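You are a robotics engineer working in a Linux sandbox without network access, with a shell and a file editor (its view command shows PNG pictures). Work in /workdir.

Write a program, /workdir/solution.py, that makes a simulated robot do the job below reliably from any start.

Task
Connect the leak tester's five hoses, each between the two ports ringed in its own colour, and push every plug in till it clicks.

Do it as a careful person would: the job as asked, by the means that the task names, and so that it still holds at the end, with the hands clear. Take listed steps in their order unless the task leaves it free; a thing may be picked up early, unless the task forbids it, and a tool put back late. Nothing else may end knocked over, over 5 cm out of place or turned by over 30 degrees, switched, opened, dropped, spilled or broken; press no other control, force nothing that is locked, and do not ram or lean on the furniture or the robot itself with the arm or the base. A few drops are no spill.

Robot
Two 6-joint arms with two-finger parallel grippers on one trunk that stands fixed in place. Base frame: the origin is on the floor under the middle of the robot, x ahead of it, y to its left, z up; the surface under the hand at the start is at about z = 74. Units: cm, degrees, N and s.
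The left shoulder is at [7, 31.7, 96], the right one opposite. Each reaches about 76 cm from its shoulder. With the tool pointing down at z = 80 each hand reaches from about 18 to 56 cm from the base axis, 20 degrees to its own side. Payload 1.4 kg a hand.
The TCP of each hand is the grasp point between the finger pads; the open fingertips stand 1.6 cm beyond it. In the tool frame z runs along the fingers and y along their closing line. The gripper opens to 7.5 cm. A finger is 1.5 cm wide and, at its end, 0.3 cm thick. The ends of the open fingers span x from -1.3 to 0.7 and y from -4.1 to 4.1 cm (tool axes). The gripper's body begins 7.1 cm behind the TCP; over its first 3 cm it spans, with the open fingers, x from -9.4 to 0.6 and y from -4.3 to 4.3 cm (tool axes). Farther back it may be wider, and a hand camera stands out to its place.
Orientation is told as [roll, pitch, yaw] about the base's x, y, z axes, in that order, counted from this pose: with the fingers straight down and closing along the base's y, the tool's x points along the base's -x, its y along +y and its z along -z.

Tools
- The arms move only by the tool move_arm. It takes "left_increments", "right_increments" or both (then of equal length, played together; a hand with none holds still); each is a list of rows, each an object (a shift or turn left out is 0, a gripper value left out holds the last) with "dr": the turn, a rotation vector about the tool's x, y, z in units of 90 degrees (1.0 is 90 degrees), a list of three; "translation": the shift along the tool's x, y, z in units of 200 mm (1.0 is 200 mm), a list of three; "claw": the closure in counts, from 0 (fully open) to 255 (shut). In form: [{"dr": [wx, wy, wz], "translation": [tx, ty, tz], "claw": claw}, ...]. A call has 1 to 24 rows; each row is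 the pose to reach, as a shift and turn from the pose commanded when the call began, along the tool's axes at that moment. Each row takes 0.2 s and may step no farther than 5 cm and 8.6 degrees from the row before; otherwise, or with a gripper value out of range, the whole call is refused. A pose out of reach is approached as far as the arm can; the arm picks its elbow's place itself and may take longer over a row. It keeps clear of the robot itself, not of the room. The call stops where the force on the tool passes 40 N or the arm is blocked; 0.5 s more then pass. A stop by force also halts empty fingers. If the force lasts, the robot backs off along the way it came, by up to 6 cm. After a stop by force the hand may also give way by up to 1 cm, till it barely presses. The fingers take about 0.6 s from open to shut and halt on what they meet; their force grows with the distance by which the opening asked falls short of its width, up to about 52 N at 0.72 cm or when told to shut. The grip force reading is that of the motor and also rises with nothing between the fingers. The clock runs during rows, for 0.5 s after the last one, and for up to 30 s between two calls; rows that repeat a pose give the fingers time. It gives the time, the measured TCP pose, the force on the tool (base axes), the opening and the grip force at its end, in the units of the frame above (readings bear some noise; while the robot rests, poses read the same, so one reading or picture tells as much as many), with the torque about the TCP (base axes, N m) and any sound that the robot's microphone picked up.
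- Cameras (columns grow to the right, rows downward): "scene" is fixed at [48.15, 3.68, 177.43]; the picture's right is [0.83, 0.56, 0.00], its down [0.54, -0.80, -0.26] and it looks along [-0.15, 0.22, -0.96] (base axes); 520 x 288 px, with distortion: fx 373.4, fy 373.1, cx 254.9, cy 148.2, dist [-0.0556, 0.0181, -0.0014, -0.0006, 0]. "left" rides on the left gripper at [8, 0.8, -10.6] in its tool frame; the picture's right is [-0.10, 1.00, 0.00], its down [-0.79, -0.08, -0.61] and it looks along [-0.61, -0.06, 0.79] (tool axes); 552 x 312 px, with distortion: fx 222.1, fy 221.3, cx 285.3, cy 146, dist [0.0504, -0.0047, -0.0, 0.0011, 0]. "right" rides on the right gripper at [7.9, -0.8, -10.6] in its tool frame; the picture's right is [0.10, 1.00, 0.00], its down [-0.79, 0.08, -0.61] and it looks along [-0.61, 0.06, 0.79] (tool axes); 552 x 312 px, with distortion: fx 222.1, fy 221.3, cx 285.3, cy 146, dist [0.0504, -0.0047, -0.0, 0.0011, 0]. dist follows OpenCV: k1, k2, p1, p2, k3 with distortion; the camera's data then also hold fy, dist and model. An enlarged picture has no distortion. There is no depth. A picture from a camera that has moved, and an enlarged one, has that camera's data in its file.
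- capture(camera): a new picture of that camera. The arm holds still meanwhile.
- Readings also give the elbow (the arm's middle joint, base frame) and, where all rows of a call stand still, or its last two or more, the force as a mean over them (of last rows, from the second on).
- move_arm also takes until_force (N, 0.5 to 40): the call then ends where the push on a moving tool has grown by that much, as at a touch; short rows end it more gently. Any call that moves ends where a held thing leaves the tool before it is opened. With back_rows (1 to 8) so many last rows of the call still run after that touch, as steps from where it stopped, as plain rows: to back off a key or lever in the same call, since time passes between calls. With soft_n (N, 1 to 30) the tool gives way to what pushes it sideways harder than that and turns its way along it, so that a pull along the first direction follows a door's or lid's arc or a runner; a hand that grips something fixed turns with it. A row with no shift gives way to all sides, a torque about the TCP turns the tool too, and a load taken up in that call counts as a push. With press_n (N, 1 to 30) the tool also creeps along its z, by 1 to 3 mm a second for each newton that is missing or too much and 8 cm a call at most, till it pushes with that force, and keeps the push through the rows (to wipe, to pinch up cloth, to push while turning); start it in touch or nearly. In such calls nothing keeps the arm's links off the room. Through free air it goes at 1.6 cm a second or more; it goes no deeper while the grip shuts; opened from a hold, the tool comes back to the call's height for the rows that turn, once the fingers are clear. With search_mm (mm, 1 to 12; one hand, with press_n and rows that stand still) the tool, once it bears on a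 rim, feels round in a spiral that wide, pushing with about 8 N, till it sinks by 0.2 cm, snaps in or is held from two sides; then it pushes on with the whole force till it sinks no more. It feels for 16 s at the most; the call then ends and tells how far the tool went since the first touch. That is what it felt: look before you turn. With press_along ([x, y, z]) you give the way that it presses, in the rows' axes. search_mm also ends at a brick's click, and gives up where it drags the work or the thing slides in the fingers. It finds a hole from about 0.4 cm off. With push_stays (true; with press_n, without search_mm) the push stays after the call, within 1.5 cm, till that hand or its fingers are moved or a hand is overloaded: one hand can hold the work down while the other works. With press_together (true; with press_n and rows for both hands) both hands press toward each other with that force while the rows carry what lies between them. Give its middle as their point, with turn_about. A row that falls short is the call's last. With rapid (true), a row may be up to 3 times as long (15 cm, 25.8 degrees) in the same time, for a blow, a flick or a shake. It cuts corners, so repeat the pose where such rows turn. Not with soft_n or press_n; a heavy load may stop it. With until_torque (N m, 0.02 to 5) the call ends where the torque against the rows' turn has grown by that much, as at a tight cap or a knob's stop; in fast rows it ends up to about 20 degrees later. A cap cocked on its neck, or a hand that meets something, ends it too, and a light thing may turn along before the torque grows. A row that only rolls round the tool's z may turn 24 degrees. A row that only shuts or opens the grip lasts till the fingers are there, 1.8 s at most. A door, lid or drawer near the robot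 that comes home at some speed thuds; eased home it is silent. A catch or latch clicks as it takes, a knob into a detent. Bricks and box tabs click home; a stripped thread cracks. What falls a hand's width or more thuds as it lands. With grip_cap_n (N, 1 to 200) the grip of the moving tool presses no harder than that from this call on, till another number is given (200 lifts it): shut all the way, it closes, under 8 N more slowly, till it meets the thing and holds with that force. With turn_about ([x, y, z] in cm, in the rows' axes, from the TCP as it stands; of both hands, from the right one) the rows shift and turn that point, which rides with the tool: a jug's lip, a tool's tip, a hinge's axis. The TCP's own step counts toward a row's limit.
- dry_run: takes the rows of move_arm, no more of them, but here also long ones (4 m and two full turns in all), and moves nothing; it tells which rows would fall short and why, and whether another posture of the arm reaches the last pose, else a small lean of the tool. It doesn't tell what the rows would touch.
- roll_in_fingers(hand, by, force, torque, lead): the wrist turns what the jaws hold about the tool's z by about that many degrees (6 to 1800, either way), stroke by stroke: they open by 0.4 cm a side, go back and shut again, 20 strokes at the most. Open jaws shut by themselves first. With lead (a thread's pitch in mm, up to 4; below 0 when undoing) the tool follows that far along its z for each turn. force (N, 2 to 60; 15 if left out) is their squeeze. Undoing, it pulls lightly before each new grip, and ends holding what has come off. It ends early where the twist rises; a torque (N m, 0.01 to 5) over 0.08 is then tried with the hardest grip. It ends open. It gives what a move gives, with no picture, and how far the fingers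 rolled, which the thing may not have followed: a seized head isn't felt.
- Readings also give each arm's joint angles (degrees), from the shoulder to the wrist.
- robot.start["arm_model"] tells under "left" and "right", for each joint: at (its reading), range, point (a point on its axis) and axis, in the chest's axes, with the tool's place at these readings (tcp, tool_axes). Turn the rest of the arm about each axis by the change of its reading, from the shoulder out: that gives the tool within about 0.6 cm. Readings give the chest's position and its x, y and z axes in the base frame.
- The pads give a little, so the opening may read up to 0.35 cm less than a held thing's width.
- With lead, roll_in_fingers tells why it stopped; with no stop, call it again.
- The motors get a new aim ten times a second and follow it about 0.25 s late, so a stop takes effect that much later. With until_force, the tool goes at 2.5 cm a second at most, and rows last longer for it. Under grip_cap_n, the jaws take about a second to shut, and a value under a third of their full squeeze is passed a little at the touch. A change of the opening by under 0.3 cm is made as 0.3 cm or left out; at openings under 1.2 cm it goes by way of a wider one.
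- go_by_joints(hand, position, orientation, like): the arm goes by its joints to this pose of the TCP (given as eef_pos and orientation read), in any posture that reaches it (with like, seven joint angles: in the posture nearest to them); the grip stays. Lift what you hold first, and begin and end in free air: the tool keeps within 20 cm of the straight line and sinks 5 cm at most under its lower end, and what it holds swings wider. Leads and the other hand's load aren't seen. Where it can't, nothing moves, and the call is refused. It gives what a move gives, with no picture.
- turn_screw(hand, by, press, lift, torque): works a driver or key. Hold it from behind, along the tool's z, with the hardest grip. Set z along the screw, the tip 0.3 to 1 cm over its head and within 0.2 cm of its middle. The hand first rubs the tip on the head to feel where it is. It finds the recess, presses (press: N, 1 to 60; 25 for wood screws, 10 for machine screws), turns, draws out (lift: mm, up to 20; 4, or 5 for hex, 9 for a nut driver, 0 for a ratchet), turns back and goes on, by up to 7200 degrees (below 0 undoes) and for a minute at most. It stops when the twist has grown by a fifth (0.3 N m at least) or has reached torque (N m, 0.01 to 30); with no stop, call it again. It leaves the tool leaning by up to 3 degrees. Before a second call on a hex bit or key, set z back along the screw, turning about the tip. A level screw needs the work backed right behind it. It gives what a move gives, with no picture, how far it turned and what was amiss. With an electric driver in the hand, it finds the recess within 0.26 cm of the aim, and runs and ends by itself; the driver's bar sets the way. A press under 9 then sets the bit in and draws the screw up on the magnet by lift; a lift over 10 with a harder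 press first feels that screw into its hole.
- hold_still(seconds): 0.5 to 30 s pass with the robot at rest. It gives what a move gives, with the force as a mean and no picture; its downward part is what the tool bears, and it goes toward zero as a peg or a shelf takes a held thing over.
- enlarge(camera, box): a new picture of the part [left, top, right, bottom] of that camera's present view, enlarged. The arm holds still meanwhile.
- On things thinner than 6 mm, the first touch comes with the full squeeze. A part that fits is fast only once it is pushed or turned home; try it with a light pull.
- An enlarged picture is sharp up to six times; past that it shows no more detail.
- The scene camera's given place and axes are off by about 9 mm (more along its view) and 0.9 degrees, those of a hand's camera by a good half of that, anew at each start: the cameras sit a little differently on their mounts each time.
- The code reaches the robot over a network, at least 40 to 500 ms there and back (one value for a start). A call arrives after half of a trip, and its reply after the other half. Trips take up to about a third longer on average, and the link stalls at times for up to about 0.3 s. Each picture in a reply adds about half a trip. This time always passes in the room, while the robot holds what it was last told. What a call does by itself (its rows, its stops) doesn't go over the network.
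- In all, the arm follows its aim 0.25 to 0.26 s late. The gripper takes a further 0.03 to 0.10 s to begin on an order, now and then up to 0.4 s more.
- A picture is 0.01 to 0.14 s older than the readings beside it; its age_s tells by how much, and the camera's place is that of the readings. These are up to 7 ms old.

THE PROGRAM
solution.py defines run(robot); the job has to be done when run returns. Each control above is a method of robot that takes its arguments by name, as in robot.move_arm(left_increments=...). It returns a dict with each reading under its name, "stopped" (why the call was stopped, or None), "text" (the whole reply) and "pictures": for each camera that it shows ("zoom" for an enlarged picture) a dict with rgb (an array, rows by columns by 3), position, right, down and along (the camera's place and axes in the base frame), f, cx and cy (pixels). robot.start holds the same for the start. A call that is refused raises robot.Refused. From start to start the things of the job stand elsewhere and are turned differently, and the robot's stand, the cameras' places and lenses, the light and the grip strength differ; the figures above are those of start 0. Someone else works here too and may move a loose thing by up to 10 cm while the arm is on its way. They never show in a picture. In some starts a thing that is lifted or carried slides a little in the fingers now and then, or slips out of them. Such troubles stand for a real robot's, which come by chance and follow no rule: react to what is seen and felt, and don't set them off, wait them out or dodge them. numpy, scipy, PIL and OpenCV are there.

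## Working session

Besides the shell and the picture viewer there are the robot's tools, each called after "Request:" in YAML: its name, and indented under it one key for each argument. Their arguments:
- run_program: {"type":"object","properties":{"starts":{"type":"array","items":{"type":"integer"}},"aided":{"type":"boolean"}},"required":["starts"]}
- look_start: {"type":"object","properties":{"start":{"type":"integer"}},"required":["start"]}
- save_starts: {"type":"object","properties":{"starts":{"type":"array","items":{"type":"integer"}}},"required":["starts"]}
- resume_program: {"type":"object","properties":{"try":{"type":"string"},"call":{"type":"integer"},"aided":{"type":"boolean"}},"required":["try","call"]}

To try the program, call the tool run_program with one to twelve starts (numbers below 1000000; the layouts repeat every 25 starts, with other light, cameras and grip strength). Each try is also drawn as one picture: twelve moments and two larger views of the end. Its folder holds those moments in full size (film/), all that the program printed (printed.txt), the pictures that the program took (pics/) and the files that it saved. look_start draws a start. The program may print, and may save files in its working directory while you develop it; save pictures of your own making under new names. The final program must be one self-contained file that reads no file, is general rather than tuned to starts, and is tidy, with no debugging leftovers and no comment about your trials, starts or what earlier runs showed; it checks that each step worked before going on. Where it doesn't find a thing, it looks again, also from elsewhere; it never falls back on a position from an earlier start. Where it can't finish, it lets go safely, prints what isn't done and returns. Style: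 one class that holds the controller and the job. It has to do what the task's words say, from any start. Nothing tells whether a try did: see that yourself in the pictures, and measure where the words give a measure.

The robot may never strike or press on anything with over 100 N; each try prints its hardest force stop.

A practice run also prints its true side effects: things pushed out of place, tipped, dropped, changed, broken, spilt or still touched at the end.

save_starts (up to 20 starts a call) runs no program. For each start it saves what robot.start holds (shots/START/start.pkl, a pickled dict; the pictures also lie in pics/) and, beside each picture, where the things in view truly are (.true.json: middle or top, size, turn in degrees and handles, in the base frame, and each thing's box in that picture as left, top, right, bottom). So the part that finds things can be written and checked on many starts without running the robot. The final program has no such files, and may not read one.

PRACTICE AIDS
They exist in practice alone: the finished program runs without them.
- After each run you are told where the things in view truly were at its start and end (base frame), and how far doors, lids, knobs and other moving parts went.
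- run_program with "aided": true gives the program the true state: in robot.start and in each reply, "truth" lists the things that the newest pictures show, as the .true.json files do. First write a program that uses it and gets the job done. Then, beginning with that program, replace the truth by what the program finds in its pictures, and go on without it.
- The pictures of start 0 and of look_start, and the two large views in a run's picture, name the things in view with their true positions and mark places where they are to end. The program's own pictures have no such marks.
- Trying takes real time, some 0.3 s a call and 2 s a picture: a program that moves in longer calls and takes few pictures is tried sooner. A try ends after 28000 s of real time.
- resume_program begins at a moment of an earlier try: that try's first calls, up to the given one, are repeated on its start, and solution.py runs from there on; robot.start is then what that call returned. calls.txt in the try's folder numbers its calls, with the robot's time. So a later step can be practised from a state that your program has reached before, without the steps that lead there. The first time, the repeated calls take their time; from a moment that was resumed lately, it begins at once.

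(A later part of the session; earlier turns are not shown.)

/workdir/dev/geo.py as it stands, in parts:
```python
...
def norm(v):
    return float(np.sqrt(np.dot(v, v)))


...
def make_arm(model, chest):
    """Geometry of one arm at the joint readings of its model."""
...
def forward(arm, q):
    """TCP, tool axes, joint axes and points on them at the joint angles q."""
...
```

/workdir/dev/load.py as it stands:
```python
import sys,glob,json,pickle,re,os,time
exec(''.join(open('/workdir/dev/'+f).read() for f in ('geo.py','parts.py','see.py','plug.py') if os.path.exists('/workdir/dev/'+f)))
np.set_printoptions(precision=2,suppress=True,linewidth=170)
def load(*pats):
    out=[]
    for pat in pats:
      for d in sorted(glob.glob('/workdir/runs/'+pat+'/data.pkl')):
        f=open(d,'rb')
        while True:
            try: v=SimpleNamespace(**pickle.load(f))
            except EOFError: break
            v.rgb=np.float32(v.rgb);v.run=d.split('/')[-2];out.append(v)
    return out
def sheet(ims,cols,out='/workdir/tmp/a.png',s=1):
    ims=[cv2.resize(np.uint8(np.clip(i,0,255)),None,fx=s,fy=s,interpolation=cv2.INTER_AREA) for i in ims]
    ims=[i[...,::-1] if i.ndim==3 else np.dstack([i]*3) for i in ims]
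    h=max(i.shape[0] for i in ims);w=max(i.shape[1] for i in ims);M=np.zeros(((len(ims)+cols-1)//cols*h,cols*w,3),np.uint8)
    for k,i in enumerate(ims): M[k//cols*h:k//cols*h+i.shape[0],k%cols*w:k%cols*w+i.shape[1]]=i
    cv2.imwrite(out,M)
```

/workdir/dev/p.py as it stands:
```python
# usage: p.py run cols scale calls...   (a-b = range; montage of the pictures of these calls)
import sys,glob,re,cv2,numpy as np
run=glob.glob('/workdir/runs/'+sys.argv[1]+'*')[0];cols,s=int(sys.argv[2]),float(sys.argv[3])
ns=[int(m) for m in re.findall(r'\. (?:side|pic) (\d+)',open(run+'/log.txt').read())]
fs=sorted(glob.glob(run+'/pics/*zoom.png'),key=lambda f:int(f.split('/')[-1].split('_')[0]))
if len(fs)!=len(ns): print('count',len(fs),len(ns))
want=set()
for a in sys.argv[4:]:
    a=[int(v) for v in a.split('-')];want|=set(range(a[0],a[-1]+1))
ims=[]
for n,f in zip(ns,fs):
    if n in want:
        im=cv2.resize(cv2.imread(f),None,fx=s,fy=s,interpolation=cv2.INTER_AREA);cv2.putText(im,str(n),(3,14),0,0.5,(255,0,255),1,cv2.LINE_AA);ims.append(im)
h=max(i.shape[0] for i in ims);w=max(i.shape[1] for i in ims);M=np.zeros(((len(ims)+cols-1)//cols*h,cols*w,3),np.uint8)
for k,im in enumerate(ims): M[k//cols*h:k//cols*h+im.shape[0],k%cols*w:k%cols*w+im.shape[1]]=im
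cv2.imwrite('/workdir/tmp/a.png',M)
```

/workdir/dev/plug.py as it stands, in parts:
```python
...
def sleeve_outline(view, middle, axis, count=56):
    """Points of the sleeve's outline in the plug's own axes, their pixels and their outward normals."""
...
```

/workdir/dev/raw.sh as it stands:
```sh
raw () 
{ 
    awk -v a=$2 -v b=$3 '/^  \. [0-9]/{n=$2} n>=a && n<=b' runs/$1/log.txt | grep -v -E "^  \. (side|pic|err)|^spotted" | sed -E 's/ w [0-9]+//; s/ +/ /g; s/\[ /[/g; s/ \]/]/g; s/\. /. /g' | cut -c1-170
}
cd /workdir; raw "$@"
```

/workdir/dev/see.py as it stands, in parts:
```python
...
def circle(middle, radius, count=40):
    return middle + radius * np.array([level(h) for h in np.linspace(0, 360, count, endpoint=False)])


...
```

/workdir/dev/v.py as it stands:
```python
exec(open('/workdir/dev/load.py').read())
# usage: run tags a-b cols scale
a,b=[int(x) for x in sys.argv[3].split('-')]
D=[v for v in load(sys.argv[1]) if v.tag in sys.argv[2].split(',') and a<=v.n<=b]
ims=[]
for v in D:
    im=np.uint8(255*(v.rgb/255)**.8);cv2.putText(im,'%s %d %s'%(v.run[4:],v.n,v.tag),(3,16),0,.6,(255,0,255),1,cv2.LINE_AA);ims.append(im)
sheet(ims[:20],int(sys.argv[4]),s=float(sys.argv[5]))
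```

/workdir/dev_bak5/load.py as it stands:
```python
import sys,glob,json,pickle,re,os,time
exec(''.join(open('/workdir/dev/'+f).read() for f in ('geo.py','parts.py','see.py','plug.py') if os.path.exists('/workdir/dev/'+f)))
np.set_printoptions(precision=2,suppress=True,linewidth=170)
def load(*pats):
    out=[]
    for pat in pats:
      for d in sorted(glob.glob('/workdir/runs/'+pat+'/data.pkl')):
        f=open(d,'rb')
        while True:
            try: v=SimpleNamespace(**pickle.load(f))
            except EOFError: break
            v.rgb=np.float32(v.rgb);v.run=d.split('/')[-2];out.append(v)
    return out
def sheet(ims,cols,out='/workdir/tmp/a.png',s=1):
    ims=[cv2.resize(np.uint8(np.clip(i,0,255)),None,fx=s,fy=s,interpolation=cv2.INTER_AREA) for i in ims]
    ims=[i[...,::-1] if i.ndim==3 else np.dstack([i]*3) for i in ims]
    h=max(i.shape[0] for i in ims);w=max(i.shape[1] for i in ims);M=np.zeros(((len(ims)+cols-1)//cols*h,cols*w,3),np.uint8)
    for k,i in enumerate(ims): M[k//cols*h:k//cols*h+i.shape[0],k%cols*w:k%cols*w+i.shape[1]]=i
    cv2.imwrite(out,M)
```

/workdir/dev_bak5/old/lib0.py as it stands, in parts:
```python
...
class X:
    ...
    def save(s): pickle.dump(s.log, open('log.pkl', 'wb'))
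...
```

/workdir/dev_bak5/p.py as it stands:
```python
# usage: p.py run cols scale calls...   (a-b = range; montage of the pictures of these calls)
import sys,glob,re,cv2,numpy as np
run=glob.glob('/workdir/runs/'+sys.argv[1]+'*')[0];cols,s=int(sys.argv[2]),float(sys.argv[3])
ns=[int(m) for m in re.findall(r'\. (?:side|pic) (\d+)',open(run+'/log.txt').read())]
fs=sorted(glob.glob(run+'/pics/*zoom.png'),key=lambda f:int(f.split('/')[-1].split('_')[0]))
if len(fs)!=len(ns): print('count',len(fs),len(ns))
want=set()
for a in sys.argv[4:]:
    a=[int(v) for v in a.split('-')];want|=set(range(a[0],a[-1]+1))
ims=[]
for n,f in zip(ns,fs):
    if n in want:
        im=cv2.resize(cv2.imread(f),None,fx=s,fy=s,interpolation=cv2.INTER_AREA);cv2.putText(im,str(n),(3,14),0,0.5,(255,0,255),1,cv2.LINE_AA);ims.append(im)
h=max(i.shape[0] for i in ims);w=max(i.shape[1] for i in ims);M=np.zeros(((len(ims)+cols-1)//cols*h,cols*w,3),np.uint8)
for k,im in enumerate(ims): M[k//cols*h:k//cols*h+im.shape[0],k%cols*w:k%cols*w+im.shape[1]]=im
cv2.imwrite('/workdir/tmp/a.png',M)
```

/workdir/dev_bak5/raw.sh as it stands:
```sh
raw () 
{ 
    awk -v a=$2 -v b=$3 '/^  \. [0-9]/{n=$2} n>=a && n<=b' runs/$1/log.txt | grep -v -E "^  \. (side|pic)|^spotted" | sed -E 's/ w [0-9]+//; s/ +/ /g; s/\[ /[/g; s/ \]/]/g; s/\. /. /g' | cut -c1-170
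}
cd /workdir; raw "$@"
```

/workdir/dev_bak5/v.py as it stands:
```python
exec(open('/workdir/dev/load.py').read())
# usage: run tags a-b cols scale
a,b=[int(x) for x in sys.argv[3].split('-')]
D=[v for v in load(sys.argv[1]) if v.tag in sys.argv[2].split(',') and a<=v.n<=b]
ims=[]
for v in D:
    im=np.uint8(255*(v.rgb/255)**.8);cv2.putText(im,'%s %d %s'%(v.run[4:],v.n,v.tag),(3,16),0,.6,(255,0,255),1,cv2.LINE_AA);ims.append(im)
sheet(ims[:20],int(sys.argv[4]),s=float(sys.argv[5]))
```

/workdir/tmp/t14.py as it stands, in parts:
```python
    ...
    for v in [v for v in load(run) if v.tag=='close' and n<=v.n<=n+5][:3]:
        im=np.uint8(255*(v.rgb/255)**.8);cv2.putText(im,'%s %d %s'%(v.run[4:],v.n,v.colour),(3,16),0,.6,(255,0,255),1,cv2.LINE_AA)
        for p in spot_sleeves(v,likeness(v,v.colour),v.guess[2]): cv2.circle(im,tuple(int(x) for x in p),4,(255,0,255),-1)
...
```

```bash
cd /workdir; cat > tmp/t16.py <<'E'
import glob,re
num=lambda s:[float(x) for x in re.findall(r'-?\d+\.?\d*(?:e-?\d+)?',re.sub(r'np\.float\d+','',s))]
import sys
for d in sorted(glob.glob('/workdir/runs/'+sys.argv[1])):
    print('##',d[-7:]);s='';n=0
    for l in open(d+'/log.txt'):
        w=l.split();v=num(l)
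        if re.match(r'  \. \d',l): n=int(v[0])
        if w[0]=='held' and w[1]!='back':
            if 'aim' in s: print(s)
            s='%d %s φ%.0f tip %.2f %.2f %.2f'%(n,w[1][0],v[5],*v[2:5])
        elif w[0]=='ring' and v: s+=' rz %.2f'%v[2]
        elif w[0]=='aimed': s+=' aim %.2f %.2f %.2f'%tuple(v)
        elif w[0]=='touch': s+=' t%.1f: %.2f %.2f %.2f'%tuple(v)
        elif w[0]=='push': s+=' %.2f%s'%(v[3],'*' if 'True' in l else '')
    if 'aim' in s: print(s)
E
python3 tmp/t16.py '030_start16' | head -32;  python3 tmp/t16.py '030_start3'
```

```text
## start16
59 b φ15 tip 0.04 -0.08 3.85 rz -0.29 aim -0.16 -0.13 -0.10 t0.3: -0.57 0.19 -0.04 0.00 -0.06
71 b φ15 tip 0.06 -0.07 3.84 rz -0.34 aim 0.05 -0.04 0.07 t0.3: -0.38 0.08 0.04 -0.02 -0.08
79 b φ15 tip 0.09 -0.07 3.79 rz -0.32 aim 0.06 0.05 0.02 t0.3: -0.50 0.22 0.04 -0.01 -0.06
87 b φ15 tip 0.05 -0.08 3.85 rz -0.29 aim 0.02 -0.01 0.01 t0.3: -0.18 0.06 -0.24 t0.8: -0.17 0.10 -0.60 -0.03 -0.22
96 b φ16 tip 0.08 -0.08 3.84 rz -0.26 aim 0.01 0.00 0.05 t0.3: -0.37 0.15 -0.05 0.00 -0.05
104 b φ15 tip 0.10 -0.08 3.79 rz -0.29 aim -0.24 0.18 -0.14 t0.3: -0.75 0.31 0.01 -0.01 -0.07
147 g φ15 tip 0.04 -0.09 4.26 rz -0.19 aim 0.12 -0.08 -0.00 t0.3: 0.03 -0.09 -0.17 -0.15 -0.48 -1.16*
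186 g φ19 tip 0.45 -0.09 4.04 rz -0.23 aim 0.26 0.14 0.24 t0.3: 0.01 -0.14 -0.28 t0.8: -0.00 -0.21 -0.63 -0.07 -0.10
200 g φ20 tip 0.39 -0.10 4.19 rz -0.25 aim 0.05 0.03 0.04 t0.3: 0.08 -0.19 -0.25 t0.8: 0.08 -0.22 -0.54 -0.15 -0.27
213 g φ20 tip 0.40 -0.10 4.18 rz -0.25 aim -0.02 -0.02 0.04 t0.3: 0.19 -0.29 -0.24 t0.8: 0.22 -0.33 -0.54 -0.15 -0.23
222 g φ20 tip 0.44 -0.08 4.11 rz -0.22 aim 0.03 0.01 -0.00 t0.3: 0.26 -0.22 -0.14 -0.01 -0.01
232 g φ20 tip 0.41 -0.08 4.18 rz -0.20 aim -0.03 -0.00 -0.02 t0.3: 0.17 -0.25 -0.27 t0.8: 0.25 -0.18 -0.49 -0.08 -0.31 -0.33
246 g φ20 tip 0.43 -0.08 4.17 rz -0.25 aim 0.42 0.34 0.29 t0.3: 1.30 0.26 0.64 0.32 -0.01
288 g φ5 tip -0.09 -0.13 4.88 rz -0.19 aim 0.05 0.05 -0.04 t0.3: 0.01 -0.20 -0.43 t0.8: 0.14 -0.36 -0.80 -0.18 -0.47 -0.64 -0.95 -1.01
303 g φ4 tip -0.06 -0.09 4.82 rz -0.22 aim -0.02 0.02 0.06 t0.3: 0.16 -0.21 -0.29 t0.8: 0.20 -0.39 -0.67 -0.14 -0.43 -0.63 -1.12*
347 y φ32 tip 0.61 -0.07 3.24 rz -0.26 aim 0.13 0.02 0.17 t0.3: 0.14 0.02 -0.12 -0.24 -0.28
362 y φ30 tip 0.64 -0.06 3.15 rz -0.24 aim 0.18 0.04 0.32 t0.3: 0.73 -0.17 0.22 -0.32
375 y φ31 tip 0.59 -0.06 3.23 rz -0.26 aim 0.23 0.00 0.29 t0.3: 0.71 0.03 0.23 -0.32
388 y φ30 tip 0.60 -0.06 3.19 rz -0.23 aim 0.33 0.05 0.37 t0.3: 0.76 -0.12 0.28 -0.40
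400 y φ31 tip 0.58 -0.07 3.24 rz -0.25 aim 0.38 0.02 0.38 t0.3: 0.98 0.04 0.24 -0.39
413 y φ29 tip 0.60 -0.06 3.14 rz -0.24 aim 0.41 0.03 0.52 t0.3: 0.75 0.02 0.25 -0.20
458 w φ20 tip 0.30 -0.12 3.89 rz -0.30 aim -0.03 0.07 0.10 t0.3: -0.00 -0.08 -0.29 t0.8: 0.01 -0.17 -0.64 -0.02 -0.22
471 w φ4 tip -0.71 -0.20 3.84 rz -0.30 aim 0.22 0.02 0.23 t0.3: -0.07 -0.07 0.14 0.01 -0.06
483 w φ21 tip 0.37 -0.13 3.86 rz -0.01 aim -0.02 0.02 -0.06 t0.3: 0.22 -0.19 -0.45 t0.8: 0.23 -0.21 -0.68 -0.20 -0.47 -0.96*
522 w φ17 tip 0.41 -0.09 4.18 rz -0.13 aim 0.02 0.15 -0.00 t0.3: 0.02 -0.15 -0.31 t0.8: -0.01 -0.18 -0.70 -0.05 -0.06
536 w φ17 tip 0.40 -0.08 4.18 rz -0.07 aim 0.21 -0.16 0.22 t0.3: -0.08 -0.14 -0.41 t0.8: -0.09 -0.22 -0.75 -0.03 -0.07
550 w φ17 tip 0.38 -0.08 4.25 rz -0.14 aim 0.05 -0.02 0.03 t0.3: 0.38 -0.35 -0.13 -0.24 -0.38 -0.38
565 w φ17 tip 0.41 -0.08 4.19 rz -0.14 aim 0.56 -0.24 0.51 t0.3: 1.36 -0.71 0.66 0.66 0.17
581 w φ17 tip 0.42 -0.08 4.16 rz -0.13 aim 0.59 -0.27 0.54 t0.3: 1.37 -0.68 0.63 0.67
596 w φ17 tip 0.42 -0.07 4.16 rz -0.10 aim 0.64 -0.25 0.59 t0.3: 1.37 -0.79 0.71 0.66 0.09
## _start3
60 g φ18 tip 0.22 0.08 3.82 rz -0.10 aim 0.03 -0.07 0.04 t0.3: 0.17 -0.15 -0.20 t0.8: 0.21 -0.17 -0.41 -0.09 -0.49 -1.02*
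111 g φ11 tip -0.12 0.04 3.92 rz -0.17 aim 0.09 -0.07 0.09 t0.3: 0.05 -0.25 -0.36 t0.8: 0.08 -0.28 -0.57 -0.21 -0.45 -0.90*
157 y φ14 tip 0.09 0.07 3.80 rz -0.20 aim -0.04 0.02 0.06 t0.3: 0.05 -0.08 -0.14 -0.14 -0.57 -1.13*
198 y φ8 tip 0.01 0.08 3.82 rz -0.15 aim 0.11 0.05 0.05 t0.3: -0.03 0.12 -0.20 t0.8: -0.01 0.12 -0.40 -0.20 -0.37 -0.85*
244 b φ21 tip 0.42 0.07 3.66 rz -0.21 aim 0.01 0.01 0.07 t0.3: 0.06 0.05 -0.27 t0.8: 0.10 0.07 -0.67 -0.01 -0.19
257 b φ22 tip 0.47 0.07 3.64 rz -0.19 aim -0.06 0.05 -0.07 t0.3: 0.04 0.07 -0.24 t0.8: 0.05 0.07 -0.64 -0.04 -0.19
270 b φ22 tip 0.45 0.07 3.68 rz -0.17 aim 0.01 -0.02 0.08 t0.3: 0.41 -0.06 -0.20 t0.8: 0.31 -0.07 -0.69 -0.02 -0.17
279 b φ23 tip 0.50 0.07 3.63 rz -0.24 aim 0.02 0.07 0.04 t0.3: -0.42 0.14 -0.02 -0.02 -0.08
288 b φ23 tip 0.49 0.06 3.67 rz -0.19 aim 0.01 0.05 -0.02 t0.3: -0.33 0.12 -0.11 0.00 -0.06
296 b φ23 tip 0.49 0.06 3.67 rz -0.23 aim -0.04 0.06 -0.09 t0.3: -0.52 0.14 -0.04 -0.02 -0.09
339 w φ15 tip 0.07 0.05 3.87 rz -0.17 aim -0.01 0.05 -0.04 t0.3: -0.22 0.18 0.09 -0.01 -0.05
349 w φ14 tip 0.04 0.07 3.87 rz -0.14 aim -0.01 0.00 0.08 t0.3: 0.22 -0.04 0.03 -0.19 -0.61 -0.82 -1.26*
389 w φ7 tip 0.12 0.05 4.42 rz -0.12 aim 0.00 0.07 -0.03 t0.3: 0.05 -0.10 -0.32 t0.8: 0.02 -0.16 -0.54 -0.01 -0.28
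400 w φ8 tip 0.05 -0.06 4.60 rz -0.08 aim -0.01 0.09 0.03 t0.3: 0.07 -0.08 -0.27 t0.8: -0.09 -0.31 -0.67 -0.07 -0.38 -0.56 -0.97*
458 b φ16 tip 0.11 0.07 3.97 rz -0.18 aim -0.02 0.08 0.02 t0.3: -0.25 -0.01 0.05 -0.01 -0.05
469 b φ16 tip 0.11 0.07 3.97 rz -0.22 aim 0.03 -0.05 0.06 t0.3: -0.40 -0.07 0.07 0.01 -0.03
477 b φ16 tip 0.11 0.07 3.98 rz -0.22 aim 0.03 0.05 -0.02 t0.3: -0.13 0.04 0.07 -0.02 -0.06
486 b φ16 tip 0.11 0.07 3.98 rz -0.17 aim -0.03 -0.05 0.06 t0.3: -0.02 -0.07 -0.04 -0.23 -0.67 -1.23*
```

```bash
cd /workdir; bash dev/raw.sh 030_start16 548 580; python3 dev/v.py 030_start16 held 520 -1 2>/dev/null; python3 dev/v.py 030_start16 held 520-690 4 .55
```

```text
 . 548 t 717.5 pad [0.24 -13.98 2.46] lag [0.9 -0.1 0.6] F [-0.4, 0.4, -3.3] op 1.26 q [23. -20. 158. 26. 80. -32.] 
 . 549 t 718.9 pad [0.62 -14.04 8.38] lag [1.2 -0.4 0.9] F [-0.6, 0.5, -1.0] op 1.26 q [22. -31. 149. 44. 80. -33.] 
 . 550 t 719.9 pad [0.1 -13.88 7.96] lag [1.6 -0.6 1.3] F [-0.3, 1.0, -0.5] op 1.26 q [22. -30. 149. 44. 80. -33.] 
held white score 0.76 share 0.82 tip [0.38 -0.08 4.25] lean [17.12 0.09]
ring [0.22 -0.17 -0.14]
 . 553 t 722.2 pad [0.12 -13.45 3.99] lag [2. -0.7 1.2] F [-0.2, -0.1, 0.6] op 1.26 q [20. -25. 157. 32. 79. -35.] 
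 . 554 t 723.2 pad [-0.02 -13.18 4.] lag [1.9 -0.7 1.1] F [1.3, 0.6, 1.4] op 1.26 q [20. -26. 157. 32. 79. -35.] 
 . 555 t 724.2 pad [-0.28 -13.31 3.81] lag [2. -0.6 1.1] F [1.1, -0.8, -0.2] op 1.26 q [20. -26. 158. 32. 79. -35.] 
 . 556 t 725.2 pad [-0.25 -13.21 3.8] lag [1.6 -0.5 0.8] F [-0.5, 1.3, -0.4] op 1.26 q [20. -25. 157. 32. 79. -35.] 
aimed [0.05 -0.02 0.03]
 . 557 t 726.6 pad [0.36 -14.04 3.03] lag [2.1 -0.8 1.3] F [-0.6, 0.3, 1.1] op 1.26 q [22. -22. 158. 28. 80. -33.] 
touch 0.3 [0.38 -0.35 -0.13]
 . 558 t 727.8 pad [0.19 -13.92 2.8] lag [2.7 -1. 1.2] F [0.4, -1.2, 0.9] op 1.26 q [22. -20. 157. 28. 80. -33.] 
push 7 [-0.24 0.15 -0.24] False [0.4, -1.2, 0.9]
 . 559 t 729.2 pad [0.13 -13.86 2.66] lag [4. -1.7 1.8] F [1.5, -1.6, 3.9] op 1.26 q [22. -21. 158. 27. 80. -33.] 
push 14 [-0.27 0.2 -0.38] False [1.5, -1.6, 3.9]
 . 560 t 730.0 pad [0.13 -13.86 2.66] lag [5.2 -2.2 2.4] F [0.8, -1.1, 3.9] op 1.26 q [22. -21. 158. 27. 80. -33.] 
push 21 [-0.27 0.2 -0.38] False [0.8, -1.1, 3.9]
 . 561 t 731.7 pad [1.87 -14.65 3.95] lag [2.9 -1. 2.] F [-0.4, 0.7, 0.0] op 1.26 q [22. -23. 156. 27. 79. -33.] 
 . 562 t 733.0 pad [1.12 -14.01 9.11] lag [2.2 -0.7 1.9] F [-0.2, -0.9, -0.1] op 1.26 q [21. -33. 149. 44. 79. -34.] 
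 . 564 t 735.1 pad [0.77 -13.95 8.72] lag [2.9 -1. 2.3] F [-0.5, 0.2, 0.9] op 1.26 q [22. -32. 149. 44. 80. -33.] 
 . 565 t 735.9 pad [0.39 -13.93 8.44] lag [2.9 -0.9 2.1] F [1.3, 0.4, 0.6] op 1.26 q [22. -32. 150. 44. 79. -34.] 
held white score 0.79 share 0.85 tip [0.41 -0.08 4.19] lean [16.79 0.01]
ring [0.24 -0.14 -0.14]
 . 568 t 738.2 pad [1.59 -14.02 4.99] lag [3.3 -1.3 2.4] F [-0.3, -1.0, 0.3] op 1.26 q [21. -26. 155. 31. 79. -34.] 
 . 570 t 740.5 pad [0.92 -13.93 4.56] lag [3.5 -1.3 2.2] F [0.6, -0.3, 0.6] op 1.26 q [22. -26. 156. 31. 80. -34.] 
 . 571 t 741.5 pad [0.64 -13.85 4.33] lag [3.5 -1.3 2.1] F [-0.4, -0.9, -0.4] op 1.26 q [21. -26. 156. 31. 79. -34.] 
 . 572 t 742.5 pad [0.56 -13.6 4.24] lag [3.5 -1.3 2.1] F [1.6, -0.6, -0.1] op 1.26 q [21. -26. 157. 32. 79. -34.] 
 . 573 t 743.5 pad [0.44 -13.74 4.22] lag [3.4 -1.3 2.1] F [0.8, -0.5, 0.5] op 1.26 q [21. -26. 157. 32. 80. -34.] 
aimed [0.56 -0.24 0.51]
 . 574 t 745.1 pad [1.47 -14.66 3.76] lag [2.9 -1.1 2.1] F [-1.2, 0.7, -1.3] op 1.26 q [23. -23. 157. 27. 80. -32.] 
touch 0.3 [1.36 -0.71 0.66]
 . 575 t 746.4 pad [2.14 -14.79 4.43] lag [3. -1.2 2.2] F [-0.3, 0.0, 0.4] op 1.26 q [23. -20. 153. 29. 80. -33.] 
push 7 [0.61 -0.1 0.66] False [-0.3, 0.0, 0.4]
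 . 576 t 747.8 pad [1.5 -14.51 3.95] lag [3.5 -1.2 2.3] F [0.8, 1.0, 0.5] op 1.26 q [23. -19. 153. 30. 80. -32.] 
push 14 [-0.14 0.25 0.17] False [0.8, 1.0, 0.5]
 . 577 t 749.2 pad [2.93 -15.29 5.11] lag [2.6 -0.9 2.3] F [0.8, 0.1, -0.4] op 1.26 q [23. -21. 152. 29. 80. -32.] 
 . 578 t 750.6 pad [1.26 -14.09 9.1] lag [2.3 -0.7 1.9] F [0.1, 0.0, -0.2] op 1.26 q [21. -32. 148. 44. 79. -34.] 
 . 580 t 752.8 pad [0.69 -13.97 8.68] lag [2.9 -1. 2.3] F [0.6, -0.4, -0.8] op 1.26 q [22. -32. 149. 44. 80. -33.] 
```

View /workdir/tmp/a.png

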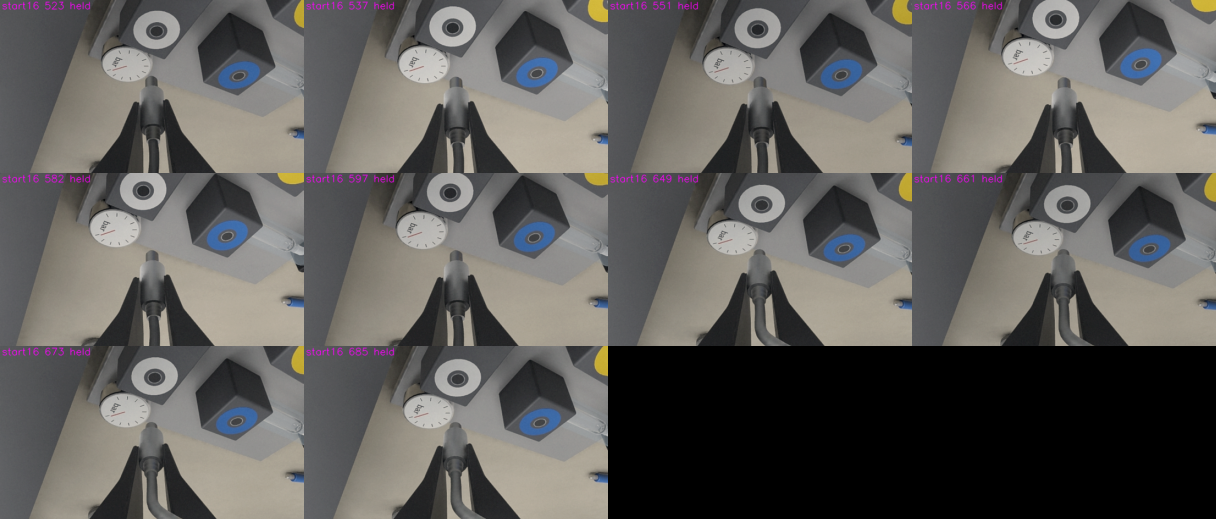

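```bash
cd /workdir; python3 - <<'E'
exec(open('/workdir/dev/load.py').read())
s=pickle.load(open('shots/16/start.pkl','rb'))
a=make_arm(s['arm_model']['left'],np.array(s['chest position']))
print(a.limits.T, a.points, a.wrist)
for q in ([22,-20,158,28,80,-33],[22,-30,149,44,80,-33]):
    p,R,ax,pts=forward(a,np.array(q,float)); print(p,pts[1:4].ravel(),p+R@[8,.8,-10.6])
# max elbow seen in all logs, and free-air errors
rows=[]
for f in glob.glob('runs/030*/log.txt'):
    for l in open(f):
        if l.startswith('  . err'):
            w=l.split(); rows.append([int(f.split('start')[1].split('/')[0]),int(w[2]),w[3]=='True']+[float(x) for x in w[4:]])
R=np.array(rows); np.save('tmp/err.npy',R)
print(np.sort(R[:,23])[-60::6])
for st in np.unique(R[:,0]):
    r=R[(R[:,0]==st)&(R[:,2]==0)&(np.abs(R[:,3:9]).max(1)<2)]
    out=[]
    for j in range(6):
        e=r[:,3+j]+r[:,15+j]; sn=r[:,9+j]; m=np.abs(sn)==1
        a1,b1=np.median(e[m&(sn>0)]),np.median(e[m&(sn<0)])
        out.append('%5.2f %5.2f ±%.2f'%((a1-b1)/2,(a1+b1)/2,np.median(np.abs(e[m]-np.where(sn[m]>0,a1,b1)))))
    print(int(st),' | '.join(out))
E
```

```text
[[-148.    -88.     19.75  -88.      2.   -118.  ]
 [ 173.    118.    175.     88.    178.    118.  ]] [[  5.99  30.    91.92]
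 [  7.    31.73  96.01]
 [  7.67  32.87 122.38]
 [ 20.37  54.62 120.96]
 [ 22.36  58.03 113.56]
 [ 20.35  54.64 110.03]] [ 20.38  54.62 113.56]
[20.71 23.48 82.26] [  7.85  29.25  96.01  -0.53  32.63 120.82  18.81  24.82 106.63] [15.47 32.92 90.02]
[21.26 23.26 88.03] [  7.85  29.25  96.01  -4.4   34.19 118.87  18.17  25.08 112.24] [15.65 32.85 95.34]
[157.14 157.56 158.24 158.6  159.32 160.15 160.58 161.18 161.66 162.06]
2 -0.10  0.03 ±0.11 |  0.09 -0.03 ±0.25 | -0.04 -0.15 ±0.24 |  0.07  0.05 ±0.28 | -0.06 -0.00 ±0.13 | -0.11  0.07 ±0.14
3 -0.05  0.08 ±0.08 |  0.06 -0.00 ±0.26 | -0.06 -0.09 ±0.23 |  0.09 -0.14 ±0.23 |  0.03 -0.01 ±0.11 | -0.01 -0.01 ±0.12
9 -0.07  0.04 ±0.06 |  0.15  0.00 ±0.23 |  0.02 -0.15 ±0.22 |  0.08 -0.05 ±0.25 | -0.04 -0.09 ±0.14 | -0.00 -0.03 ±0.12
11 -0.06 -0.03 ±0.07 |  0.07 -0.15 ±0.16 | -0.13  0.08 ±0.28 | -0.04 -0.03 ±0.24 | -0.03  0.05 ±0.12 | -0.10  0.01 ±0.11
14 -0.04 -0.05 ±0.07 |  0.16  0.01 ±0.22 | -0.12 -0.06 ±0.28 |  0.10 -0.11 ±0.28 |  0.00 -0.00 ±0.13 | -0.01 -0.04 ±0.11
16 -0.05  0.01 ±0.18 |  0.08  0.20 ±0.51 | -0.03  0.09 ±0.30 |  0.12 -0.01 ±0.35 |  0.05 -0.08 ±0.39 | -0.00  0.07 ±0.21
20 -0.04 -0.03 ±0.08 |  0.09  0.01 ±0.33 | -0.04 -0.01 ±0.38 |  0.12  0.02 ±0.32 | -0.06  0.01 ±0.13 | -0.04 -0.07 ±0.11
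24 -0.03  0.07 ±0.15 |  0.06  0.12 ±0.28 | -0.04  0.06 ±0.32 |  0.11 -0.15 ±0.28 | -0.09 -0.06 ±0.15 | -0.04  0.16 ±0.18
```

```bash
cd /workdir; cat > tmp/t17.py <<'E'
exec(open('/workdir/dev/load.py').read())
ims=[]
for a in sys.argv[2:]:
    st,n=a.split(':');n=int(n)
    v=[v for v in load(sys.argv[1]+'_start'+st) if v.tag=='hover' and v.n>=n][0]
    im=np.uint8(255*(v.rgb/255)**.8);cv2.putText(im,'%s %d %s'%(st,v.n,v.colour),(3,16),0,.6,(255,0,255),1,cv2.LINE_AA)
    for p in sleeve_outline(v,v.middle,v.axis)[1]: cv2.circle(im,tuple(int(x) for x in p),1,(255,0,255),-1)
    T=min([x for x in v.truth if x['name']==v.colour+' plug'],key=lambda x:norm(x['centre']-v.middle),default=None)
    print(a,v.n,'axis',v.axis@v.R,'true',T and (T['centre']-v.middle-.25*v.axis,T['tilt'],round(90+degrees(asin(v.axis[2])))))
    ims.append(im)
sheet(ims,3,s=.7)
E
python3 tmp/t17.py 030 3:73 24:158 9:218 2:342 20:298 20:315 14:151 2:88 3:172; grep -A14 "mark 315" runs/030_start20/log.txt >/dev/null; bash dev/raw.sh 030_start20 318 333; grep -c side runs/030*/log.txt
```

```text
3:73 79 axis [-0.43  0.29  0.86] true (array([-0.99, -0.39,  0.09]), 44, 44)
24:158 165 axis [-0.57  0.31  0.76] true (array([-1.21,  0.37,  0.11]), 50, 50)
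9:218 225 axis [-0.53  0.31  0.79] true (array([-0.65,  0.02,  0.21]), 48, 52)
2:342 350 axis [-0.55  0.31  0.78] true (array([ 1.02,  1.12, -0.22]), 48, 48)
20:298 307 axis [-0.62 -0.33  0.71] true (array([ 1.47, -0.06, -0.11]), 55, 54)
20:315 327 axis [-0.63 -0.35  0.69] true (array([ 1.17, -0.08, -0.13]), 62, 60)
14:151 158 axis [0.32 0.01 0.95] true (array([-1.14, -0.75, -0.02]), 21, 24)
2:88 95 axis [-0.53  0.29  0.8 ] true (array([ 0.78,  0.67, -0.15]), 47, 47)
3:172 179 axis [-0.51  0.29  0.81] true (array([-0.72, -0.3 ,  0.05]), 45, 46)
 . 320 t 530.6 pad [25.57 -14.13 16.77] lag [0.1 0.1 -0.7] F [2.2, -0.6, 0.9] op 2.62 q [-19. 43. 49. 73. 61. -82.] 
 . 321 t 532.3 pad [25.91 -14.39 11.54] lag [0.1 -0. 0.5] F [-2.5, 1.5, 0.5] op 2.62 q [-19. 55. 38. 80. 61. -86.] 
measured yellow [32.8 -4.81 -3.05] [0.87 0.02 -0.5]
 . 323 t 537.1 pad [32.3 -5.21 1.55] lag [0.6 -0.1 0.8] F [-2.9, -0.1, 1.0] op 3.42 q [-2. 71. 30. 60. 84. -26.] 
 . 324 t 538.2 pad [30.69 -5.13 -0.31] lag [-0.8 0.1 -1.7] F [-0.3, 0.3, 0.0] op 3.42 q [-2. 72. 32. 62. 84. -27.] 
 . 326 t 540.8 pad [31.91 -5.45 1.23] lag [-0.3 0.2 -0.9] F [3.1, -0.5, -0.4] op 3.42 q [-3. 70. 32. 60. 84. -27.] 
hover 1.5 [0.45 -0.15 0.] cost 2.166666666666667 lift 0
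 . 328 t 542.9 pad [33.37 -5.2 -0.24] lag [0.6 -0.1 0.9] F [-2.7, -0.5, 0.3] op 3.42 q [-2. 74. 27. 59. 84. -27.] 
 . 330 t 545.6 pad [31.88 -5.23 -1.93] lag [-0.5 -0. -0.3] F [-8.5, 0.7, -0.5] op 3.42 q [-2. 76. 28. 60. 84. -27.] 
 . 331 t 546.9 pad [30.37 -5.32 -3.38] lag [-2.1 -0. -1.9] F [-3.5, 0.0, -0.4] op 3.42 q [-2. 76. 30. 61. 84. -27.] stopped in row 1 (right hand): the force on the tool p
TROUBLE the arm stopped: stopped in row 1 (right hand): the force on the tool passed its limit at 40 N (the readings are from after the stop); the commanded pose is now t
 . 333 t 549.2 pad [30.07 -5.34 -3.93] lag [-0.3 -0. -0.6] F [-0.8, -0.2, -0.2] op 2.62 q [-2. 77. 30. 61. 84. -27.] 
runs/030_start11/log.txt:14
runs/030_start14/log.txt:47
runs/030_start16/log.txt:83
runs/030_start2/log.txt:91
runs/030_start20/log.txt:44
runs/030_start24/log.txt:54
runs/030_start3/log.txt:69
runs/030_start9/log.txt:54
```

View /workdir/tmp/a.png

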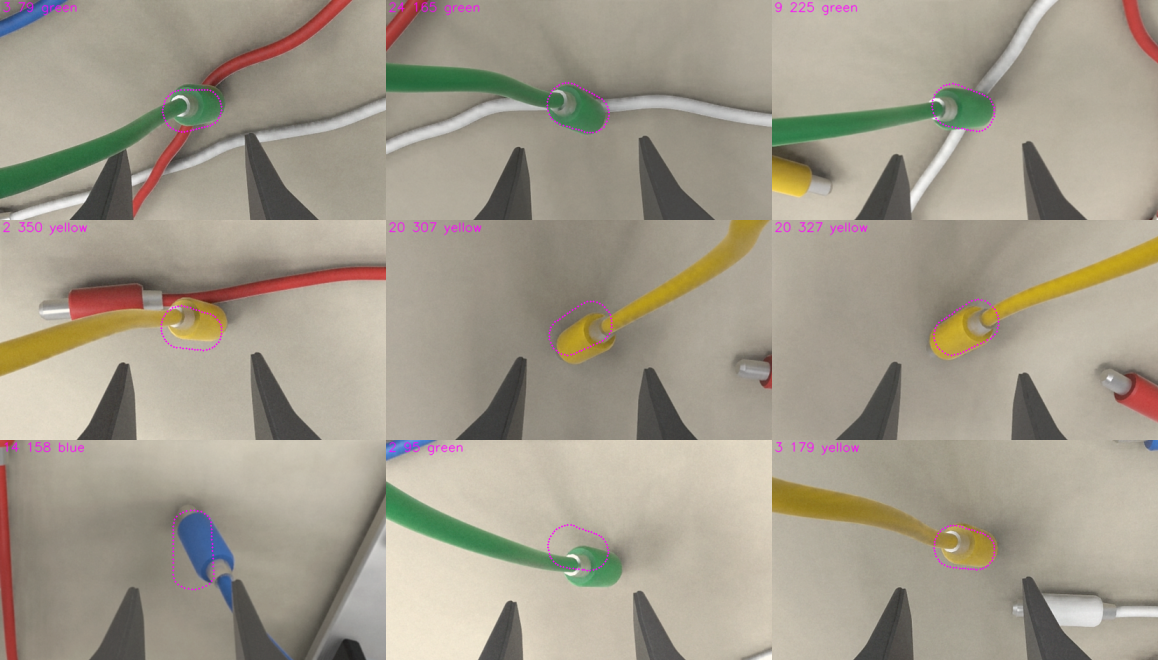

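```bash
cd /workdir; python3 - <<'E'
exec(open('/workdir/dev/load.py').read())
R=np.load('tmp/err.npy')
s=pickle.load(open('shots/16/start.pkl','rb'))
arm=make_arm(s['arm_model']['left'],np.array(s['chest position']))
dq=np.r_[np.zeros((1,6)),np.diff(R[:,21:27],axis=0)]
ok=(R[:,2]==0)&(np.r_[0,R[:-1,2]]==0)&(np.abs(R[:,3:9]).max(1)<4)&(R[:,23]<152)
for lo,hi in ((45,152),(0,45)):
  print('elbow',lo,hi)
  for j in range(1,5):
    out=[]
    for a,b in ((0,.3),(.3,1),(1,3),(3,10),(10,200)):
        want=np.abs(dq[:,j]+R[:,3+j])
        m=ok&(R[:,23]>lo)&(R[:,23]<hi)&(want>a)&(want<=b)&(np.abs(R[:,9+j])==1)
        e=(R[:,3+j]+R[:,15+j])[m]*R[m,9+j]
        out.append('%4d %5.2f±%.2f'%(m.sum(),np.median(e),np.median(np.abs(e-np.median(e)))) if m.sum() else '')
    print(j,' | '.join(out))
# bias vs posture
m=ok&(R[:,23]>45)
for j in (1,2,3):
  out=[]
  for a,b in ((45,70),(70,95),(95,120),(120,152)):
    k=m&(R[:,23]>a)&(R[:,23]<b)&(np.abs(dq[:,j])>1)
    e=R[:,3+j]+R[:,15+j]; a1,b1=np.median(e[k&(R[:,9+j]>0)]),np.median(e[k&(R[:,9+j]<0)])
    out.append('fr %5.2f bias %5.2f'%((a1-b1)/2,(a1+b1)/2))
  print(j,' | '.join(out))
E
python3 dev/p.py 030_start3 4 .55 76-84 90-97; cp tmp/a.png tmp/b.png; python3 dev/p.py 030_start24 4 .55 162-170;  python3 -c "
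import cv2,numpy as np
a,b=cv2.imread('/workdir/tmp/a.png'),cv2.imread('/workdir/tmp/b.png');cv2.imwrite('/workdir/tmp/a.png',np.vstack([b,a]))"
```

```text
elbow 45 152
1  102 -0.09±0.17 |  140 -0.01±0.24 |  206  0.25±0.25 |  328  0.08±0.27 |  282  0.09±0.26
2  130 -0.04±0.15 |  190 -0.01±0.27 |  118  0.05±0.29 |  240 -0.11±0.22 |  333 -0.09±0.25
3  113 -0.05±0.20 |  119  0.25±0.28 |  182  0.55±0.72 |  192  0.05±0.26 |  432  0.09±0.21
4  259 -0.08±0.16 |  160  0.01±0.18 |   25  0.11±0.15 |   24 -0.01±0.15 |  108  0.04±0.13
elbow 0 45
1   19  0.19±0.37 |   31  0.29±0.29 |   48  0.11±0.38 |   62  0.24±0.32 |   61  0.14±0.54
2    8  0.17±0.65 |   35  0.17±0.51 |   45  0.20±0.77 |   50  0.11±0.66 |   80 -0.26±0.77
3   10  0.10±0.46 |   46 -0.10±0.42 |   57  0.12±0.53 |   48 -0.02±0.51 |   63  0.09±0.51
4   33 -0.08±0.10 |   13 -0.05±0.07 |    2  0.24±0.22 |    5 -0.12±0.12 |   65 -0.06±0.11
1 fr  0.25 bias -0.04 | fr -0.21 bias  0.37 | fr  0.02 bias  0.05 | fr -0.05 bias  0.03
2 fr -0.22 bias -0.11 | fr -0.16 bias -0.11 | fr -0.09 bias -0.14 | fr -0.08 bias  0.01
3 fr -0.03 bias -0.03 | fr -0.00 bias  0.00 | fr  0.03 bias  0.07 | fr  0.10 bias -0.11
```

View /workdir/tmp/a.png

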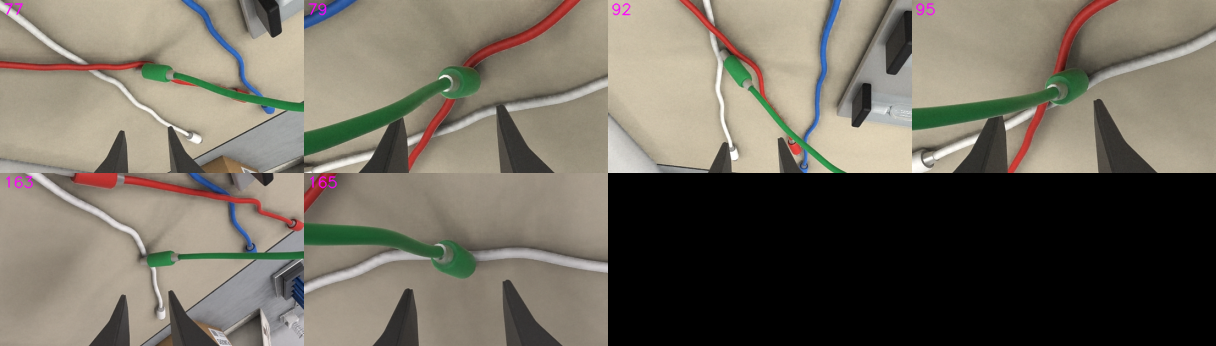

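```bash
cd /workdir; for a in "3 79 84" "24 165 170" "9 225 230" "2 350 354" "2 363 367"; do set -- $a; bash dev/raw.sh 030_start$1 $2 $3 | sed 's/ q \[.*//' | cut -c1-120; done; grep -l "\. side" runs/030*/log.txt
```

```text
 . 80 t 117.6 pad [29.09 13.9 -0.5] lag [-0.1 0.3 0.6] F [-1.5, -0.4, 0.2] op 3.47
 . 81 t 118.6 pad [28.95 13.57 -1.13] lag [0.2 0.2 0.6] F [-1.6, -0.1, 0.7] op 3.47
 . 82 t 119.9 pad [29.52 13.75 -2.28] lag [0.1 0.3 0.6] F [-1.1, 0.5, -1.1] op 3.47
 . 83 t 121.0 pad [29.11 13.54 -2.58] lag [0. 0.3 0.4] F [-1.9, -1.5, 0.4] op 3.47
grasp at [0.14 -0.1 0.1] dz -0.1383221604650089 shift [0.03 0.07 0.]
 . 84 t 123.6 pad [29.12 13.56 -2.48] lag [0. 0.3 0.5] F [0.6, 1.1, 0.4] op 0.53
TROUBLE the green plug was missed
 . 166 t 223.2 pad [30.34 16.37 -0.56] lag [0.2 0.3 0.8] F [-0.3, -0.3, 0.7] op 3.36
 . 167 t 224.0 pad [30.36 16.34 -0.8] lag [0.3 0.3 0.8] F [0.5, 0.6, 0.5] op 3.36
 . 168 t 224.8 pad [30.13 16.26 -1.01] lag [-0. 0.2 0.5] F [-0.9, -0.9, 0.8] op 3.36
 . 169 t 226.2 pad [30.4 16.1 -2.49] lag [0.2 0.3 0.8] F [-0.2, -0.6, 0.9] op 3.36
grasp at [-0.05 -0.09 -0.02] dz 0.031072946930592593 shift [-0.03 -0.14 -0.]
 . 170 t 228.8 pad [30.38 16.08 -2.61] lag [0.2 0.2 0.7] F [-1.0, -0.5, 0.1] op 0.65
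TROUBLE the green plug was missed
 . 226 t 406.3 pad [29.94 8.29 -0.7] lag [0. 0.2 0.7] F [1.7, 1.5, -0.3] op 3.37
 . 227 t 407.6 pad [29.66 8.11 -1.2] lag [0.1 0.1 0.5] F [-1.9, -0.3, 0.5] op 3.37
 . 228 t 409.4 pad [29.91 8.03 -2.97] lag [-0.1 0.1 0.2] F [-1.4, -0.4, 0.5] op 3.37
 . 229 t 410.9 pad [29.98 8.12 -2.74] lag [-0.3 0. -0.9] F [-1.1, 0.3, -1.2] op 3.37
grasp at [0.01 -0.01 0.1] dz -0.10199455780347932 shift [0.1 0.07 0.02]
 . 230 t 414.5 pad [30.31 8.31 -2.12] lag [-0. 0.2 -0.3] F [0.3, 0.3, 1.2] op 0.44
TROUBLE the green plug was missed
 . 351 t 538.2 pad [28.88 -7.55 -0.84] lag [-0.2 0.2 0.4] F [-1.6, 1.0, -0.4] op 3.45
 . 352 t 539.7 pad [29.15 -7.69 -2.29] lag [-0.2 0.2 0.4] F [-0.7, 1.3, -0.2] op 3.45
 . 353 t 540.6 pad [29.21 -7.7 -2.42] lag [-0.1 0.2 0.5] F [-2.4, 1.3, 1.1] op 3.45
grasp at [-0.06 0.03 -0.12] dz 0.12668165860993952 shift [0.11 0.16 0.]
 . 354 t 543.8 pad [29.28 -7.62 -2.56] lag [-0. 0.2 0.3] F [0.1, -0.5, -0.2] op 0.39
TROUBLE the yellow plug was missed
 . 363 t 564.4 pad [31.91 -7.58 0.73] lag [-0. -0.2 0.4] F [-3.2, -0.1, 0.8] op 3.39
hover 1.5 [-0. 0.3 0.] cost 1.3333333333333333 lift 0
 . 365 t 566.0 pad [32.71 -7.51 -1.19] lag [-0.1 -0.2 0.6] F [-1.0, 0.0, 0.2] op 3.39
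 . 366 t 567.5 pad [32.88 -7.75 -2.66] lag [-0.1 0.1 0.6] F [-1.4, 0.4, 0.0] op 3.39
grasp at [-0.11 -0.05 -0.18] dz 0.19653227884877822 shift [0.14 0.21 0.]
 . 367 t 570.2 pad [33.11 -7.75 -2.7] lag [0.1 0.1 0.5] F [-1.4, 0.0, 1.1] op 0.0
TROUBLE the yellow plug was missed
runs/030_start11/log.txt
runs/030_start14/log.txt
runs/030_start16/log.txt
runs/030_start2/log.txt
runs/030_start20/log.txt
runs/030_start24/log.txt
runs/030_start3/log.txt
runs/030_start9/log.txt
```

```bash
cd /workdir; i=0; for a in "3 85 99-101" "24 171 184-186" "9 231 244-247" "2 355 368" "20 313 371"; do set -- $a; python3 dev/p.py 030_start$1 2 .6 $2 $3; cp tmp/a.png tmp/b$i.png; i=$((i+1)); done; python3 -c "
import cv2,numpy as np
I=[cv2.imread('/workdir/tmp/b%d.png'%i)[:172,:624] for i in range(5)];I=[np.pad(i,((0,172-i.shape[0]),(0,624-i.shape[1]),(0,0))) for i in I];I.append(I[0]*0)
cv2.imwrite('/workdir/tmp/a.png',np.vstack([np.hstack(I[k:k+2]) for k in (0,2,4)]))"
```

```text
(no output)
```

View /workdir/tmp/a.png

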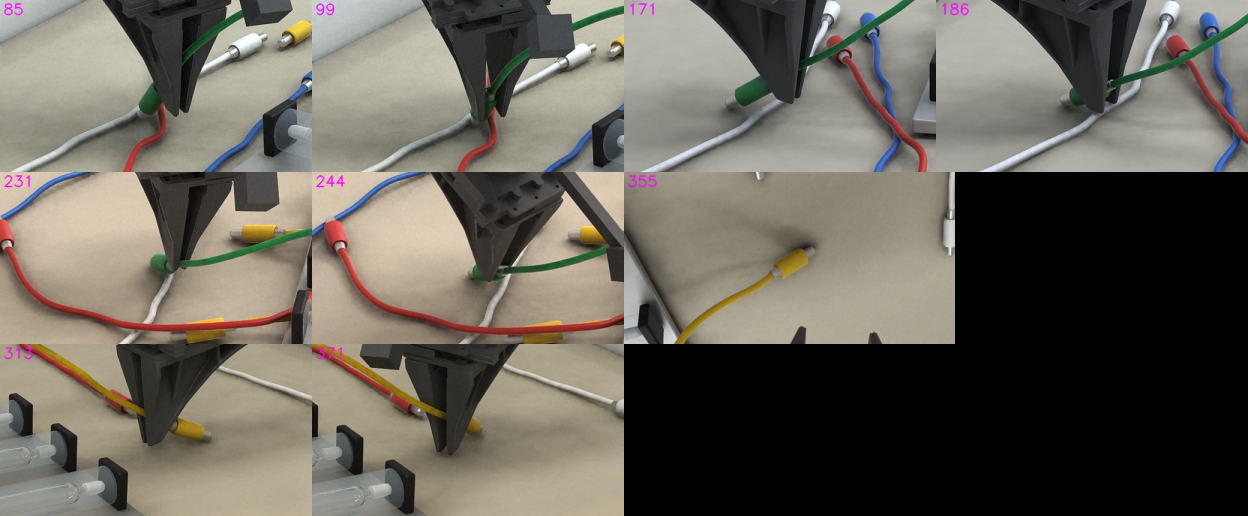

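```bash
cd /workdir; python3 - <<'E'
exec(open('/workdir/dev/load.py').read())
last=None
for v in load('030_start3'):
    T=[(np.round(x['centre'],0).tolist()) for x in v.truth if x['name']=='yellow plug']
    if T!=last and v.n>200 and len(T)==2: print(v.n,v.tag,T)
    if len(T)==2: last=T
E
bash dev/raw.sh 030_start3 505 526 | sed 's/ q \[[^]]*\]//' | cut -c1-150; python3 dev/p.py 030_start3 4 .55 488-530
```

```text
216 tester [[32.0, 30.0, 81.0], [26.0, 45.0, 80.0]]
350 held [[32.0, 31.0, 81.0], [26.0, 45.0, 80.0]]
365 close [[19.0, 37.0, 76.0], [26.0, 45.0, 80.0]]
 . 505 t 741.9 pad [24.54 -14.57 -1.71] lag [0.1 0.4 0.4] F [-1.4, 0.0, 0.0] op 2.57 
 . 506 t 743.0 pad [24.28 -14.67 -2.02] lag [0.2 0.3 0.3] F [-1.9, 0.6, 1.1] op 2.57 
 . 507 t 744.4 pad [24.01 -14.87 -3.48] lag [0.4 0.4 0.6] F [0.3, -0.6, 0.4] op 2.57 
grasp at [-0.07 0.02 -0.09] dz 0.08120585309539763 shift [0.36 -0.88 -0.]
 . 508 t 746.1 pad [24. -14.99 -3.61] lag [0.4 0.3 0.5] F [0.1, 0.6, 2.2] op 1.31 
picked 1.31 [2.11 0. 2.14] 65
 . 510 t 747.7 pad [23.98 -14.99 -3.6] lag [0.3 0.3 0.5] F [-0.8, 0.6, 1.2] op 1.26 
 . 511 t 749.8 pad [23.91 -15.05 4.07] lag [-0.3 0.2 -0.9] F [-0.2, 0.6, -0.6] op 1.26 
 . 512 t 753.5 pad [22.68 -7.53 -1.24] lag [-0. -0.2 0.4] F [0.0, -1.4, 0.8] op 1.26 
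 . 513 t 754.6 pad [22.69 -6.88 -1.18] lag [-0.7 -0.4 -0.1] F [-1.6, -1.6, 0.8] op 1.26 
 . 515 t 756.2 pad [22.74 -6.72 -1.19] lag [-0.7 -0.3 -0.1] F [-0.8, -1.0, -0.6] op 1.33 
 . 516 t 759.0 pad [21.49 -6.81 -0.59] lag [2.1 -0.4 0.6] F [2.0, -0.4, -0.1] op 1.34 
pivot 1 38 -27 2.5 short 0.05 dz 0.07
 . 518 t 762.2 pad [21.68 -6.98 -0.43] lag [2. -0.3 0.3] F [2.6, -0.6, -0.2] op 1.34 
pivot 1 38 8 2.5 short 0.24 dz 0.23
 . 520 t 763.9 pad [21.68 -6.94 -0.43] lag [2. -0.3 0.3] F [-0.5, -1.1, 1.2] op 1.24 
 . 521 t 765.7 pad [22.32 -7.01 6.61] lag [-0.5 -0.1 -0.8] F [-0.2, -0.6, -0.3] op 1.24 
 . 522 t 768.4 pad [5.62 -6.78 13.75] lag [5.5 -0.4 7.] F [-0.4, 0.4, 0.6] op 0.0 stopped in row 11 (left hand): the held thing left the tool
TROUBLE the arm stopped: stopped in row 11 (left hand): the held thing left the tool; the commanded pose is now the measured one
 . 524 t 770.4 pad [5.79 -6.8 13.74] lag [0.2 -0. -0.] F [-0.2, 0.8, 0.0] op 2.6 
 . 525 t 772.0 pad [5.76 -6.77 19.8] lag [-0.1 0. -0.3] F [-0.5, -0.4, -0.5] op 2.6 
== mark 525 [(0, 0), (0, 2), (0, 3), (1, 0), (1, 1), (1, 2), (1, 4)]
 . 526 t 774.9 pad [18.71 -7.79 12.1] lag [0.1 -0. 0.4] F [-0.1, -0.2, 0.1] op 2.6 
```

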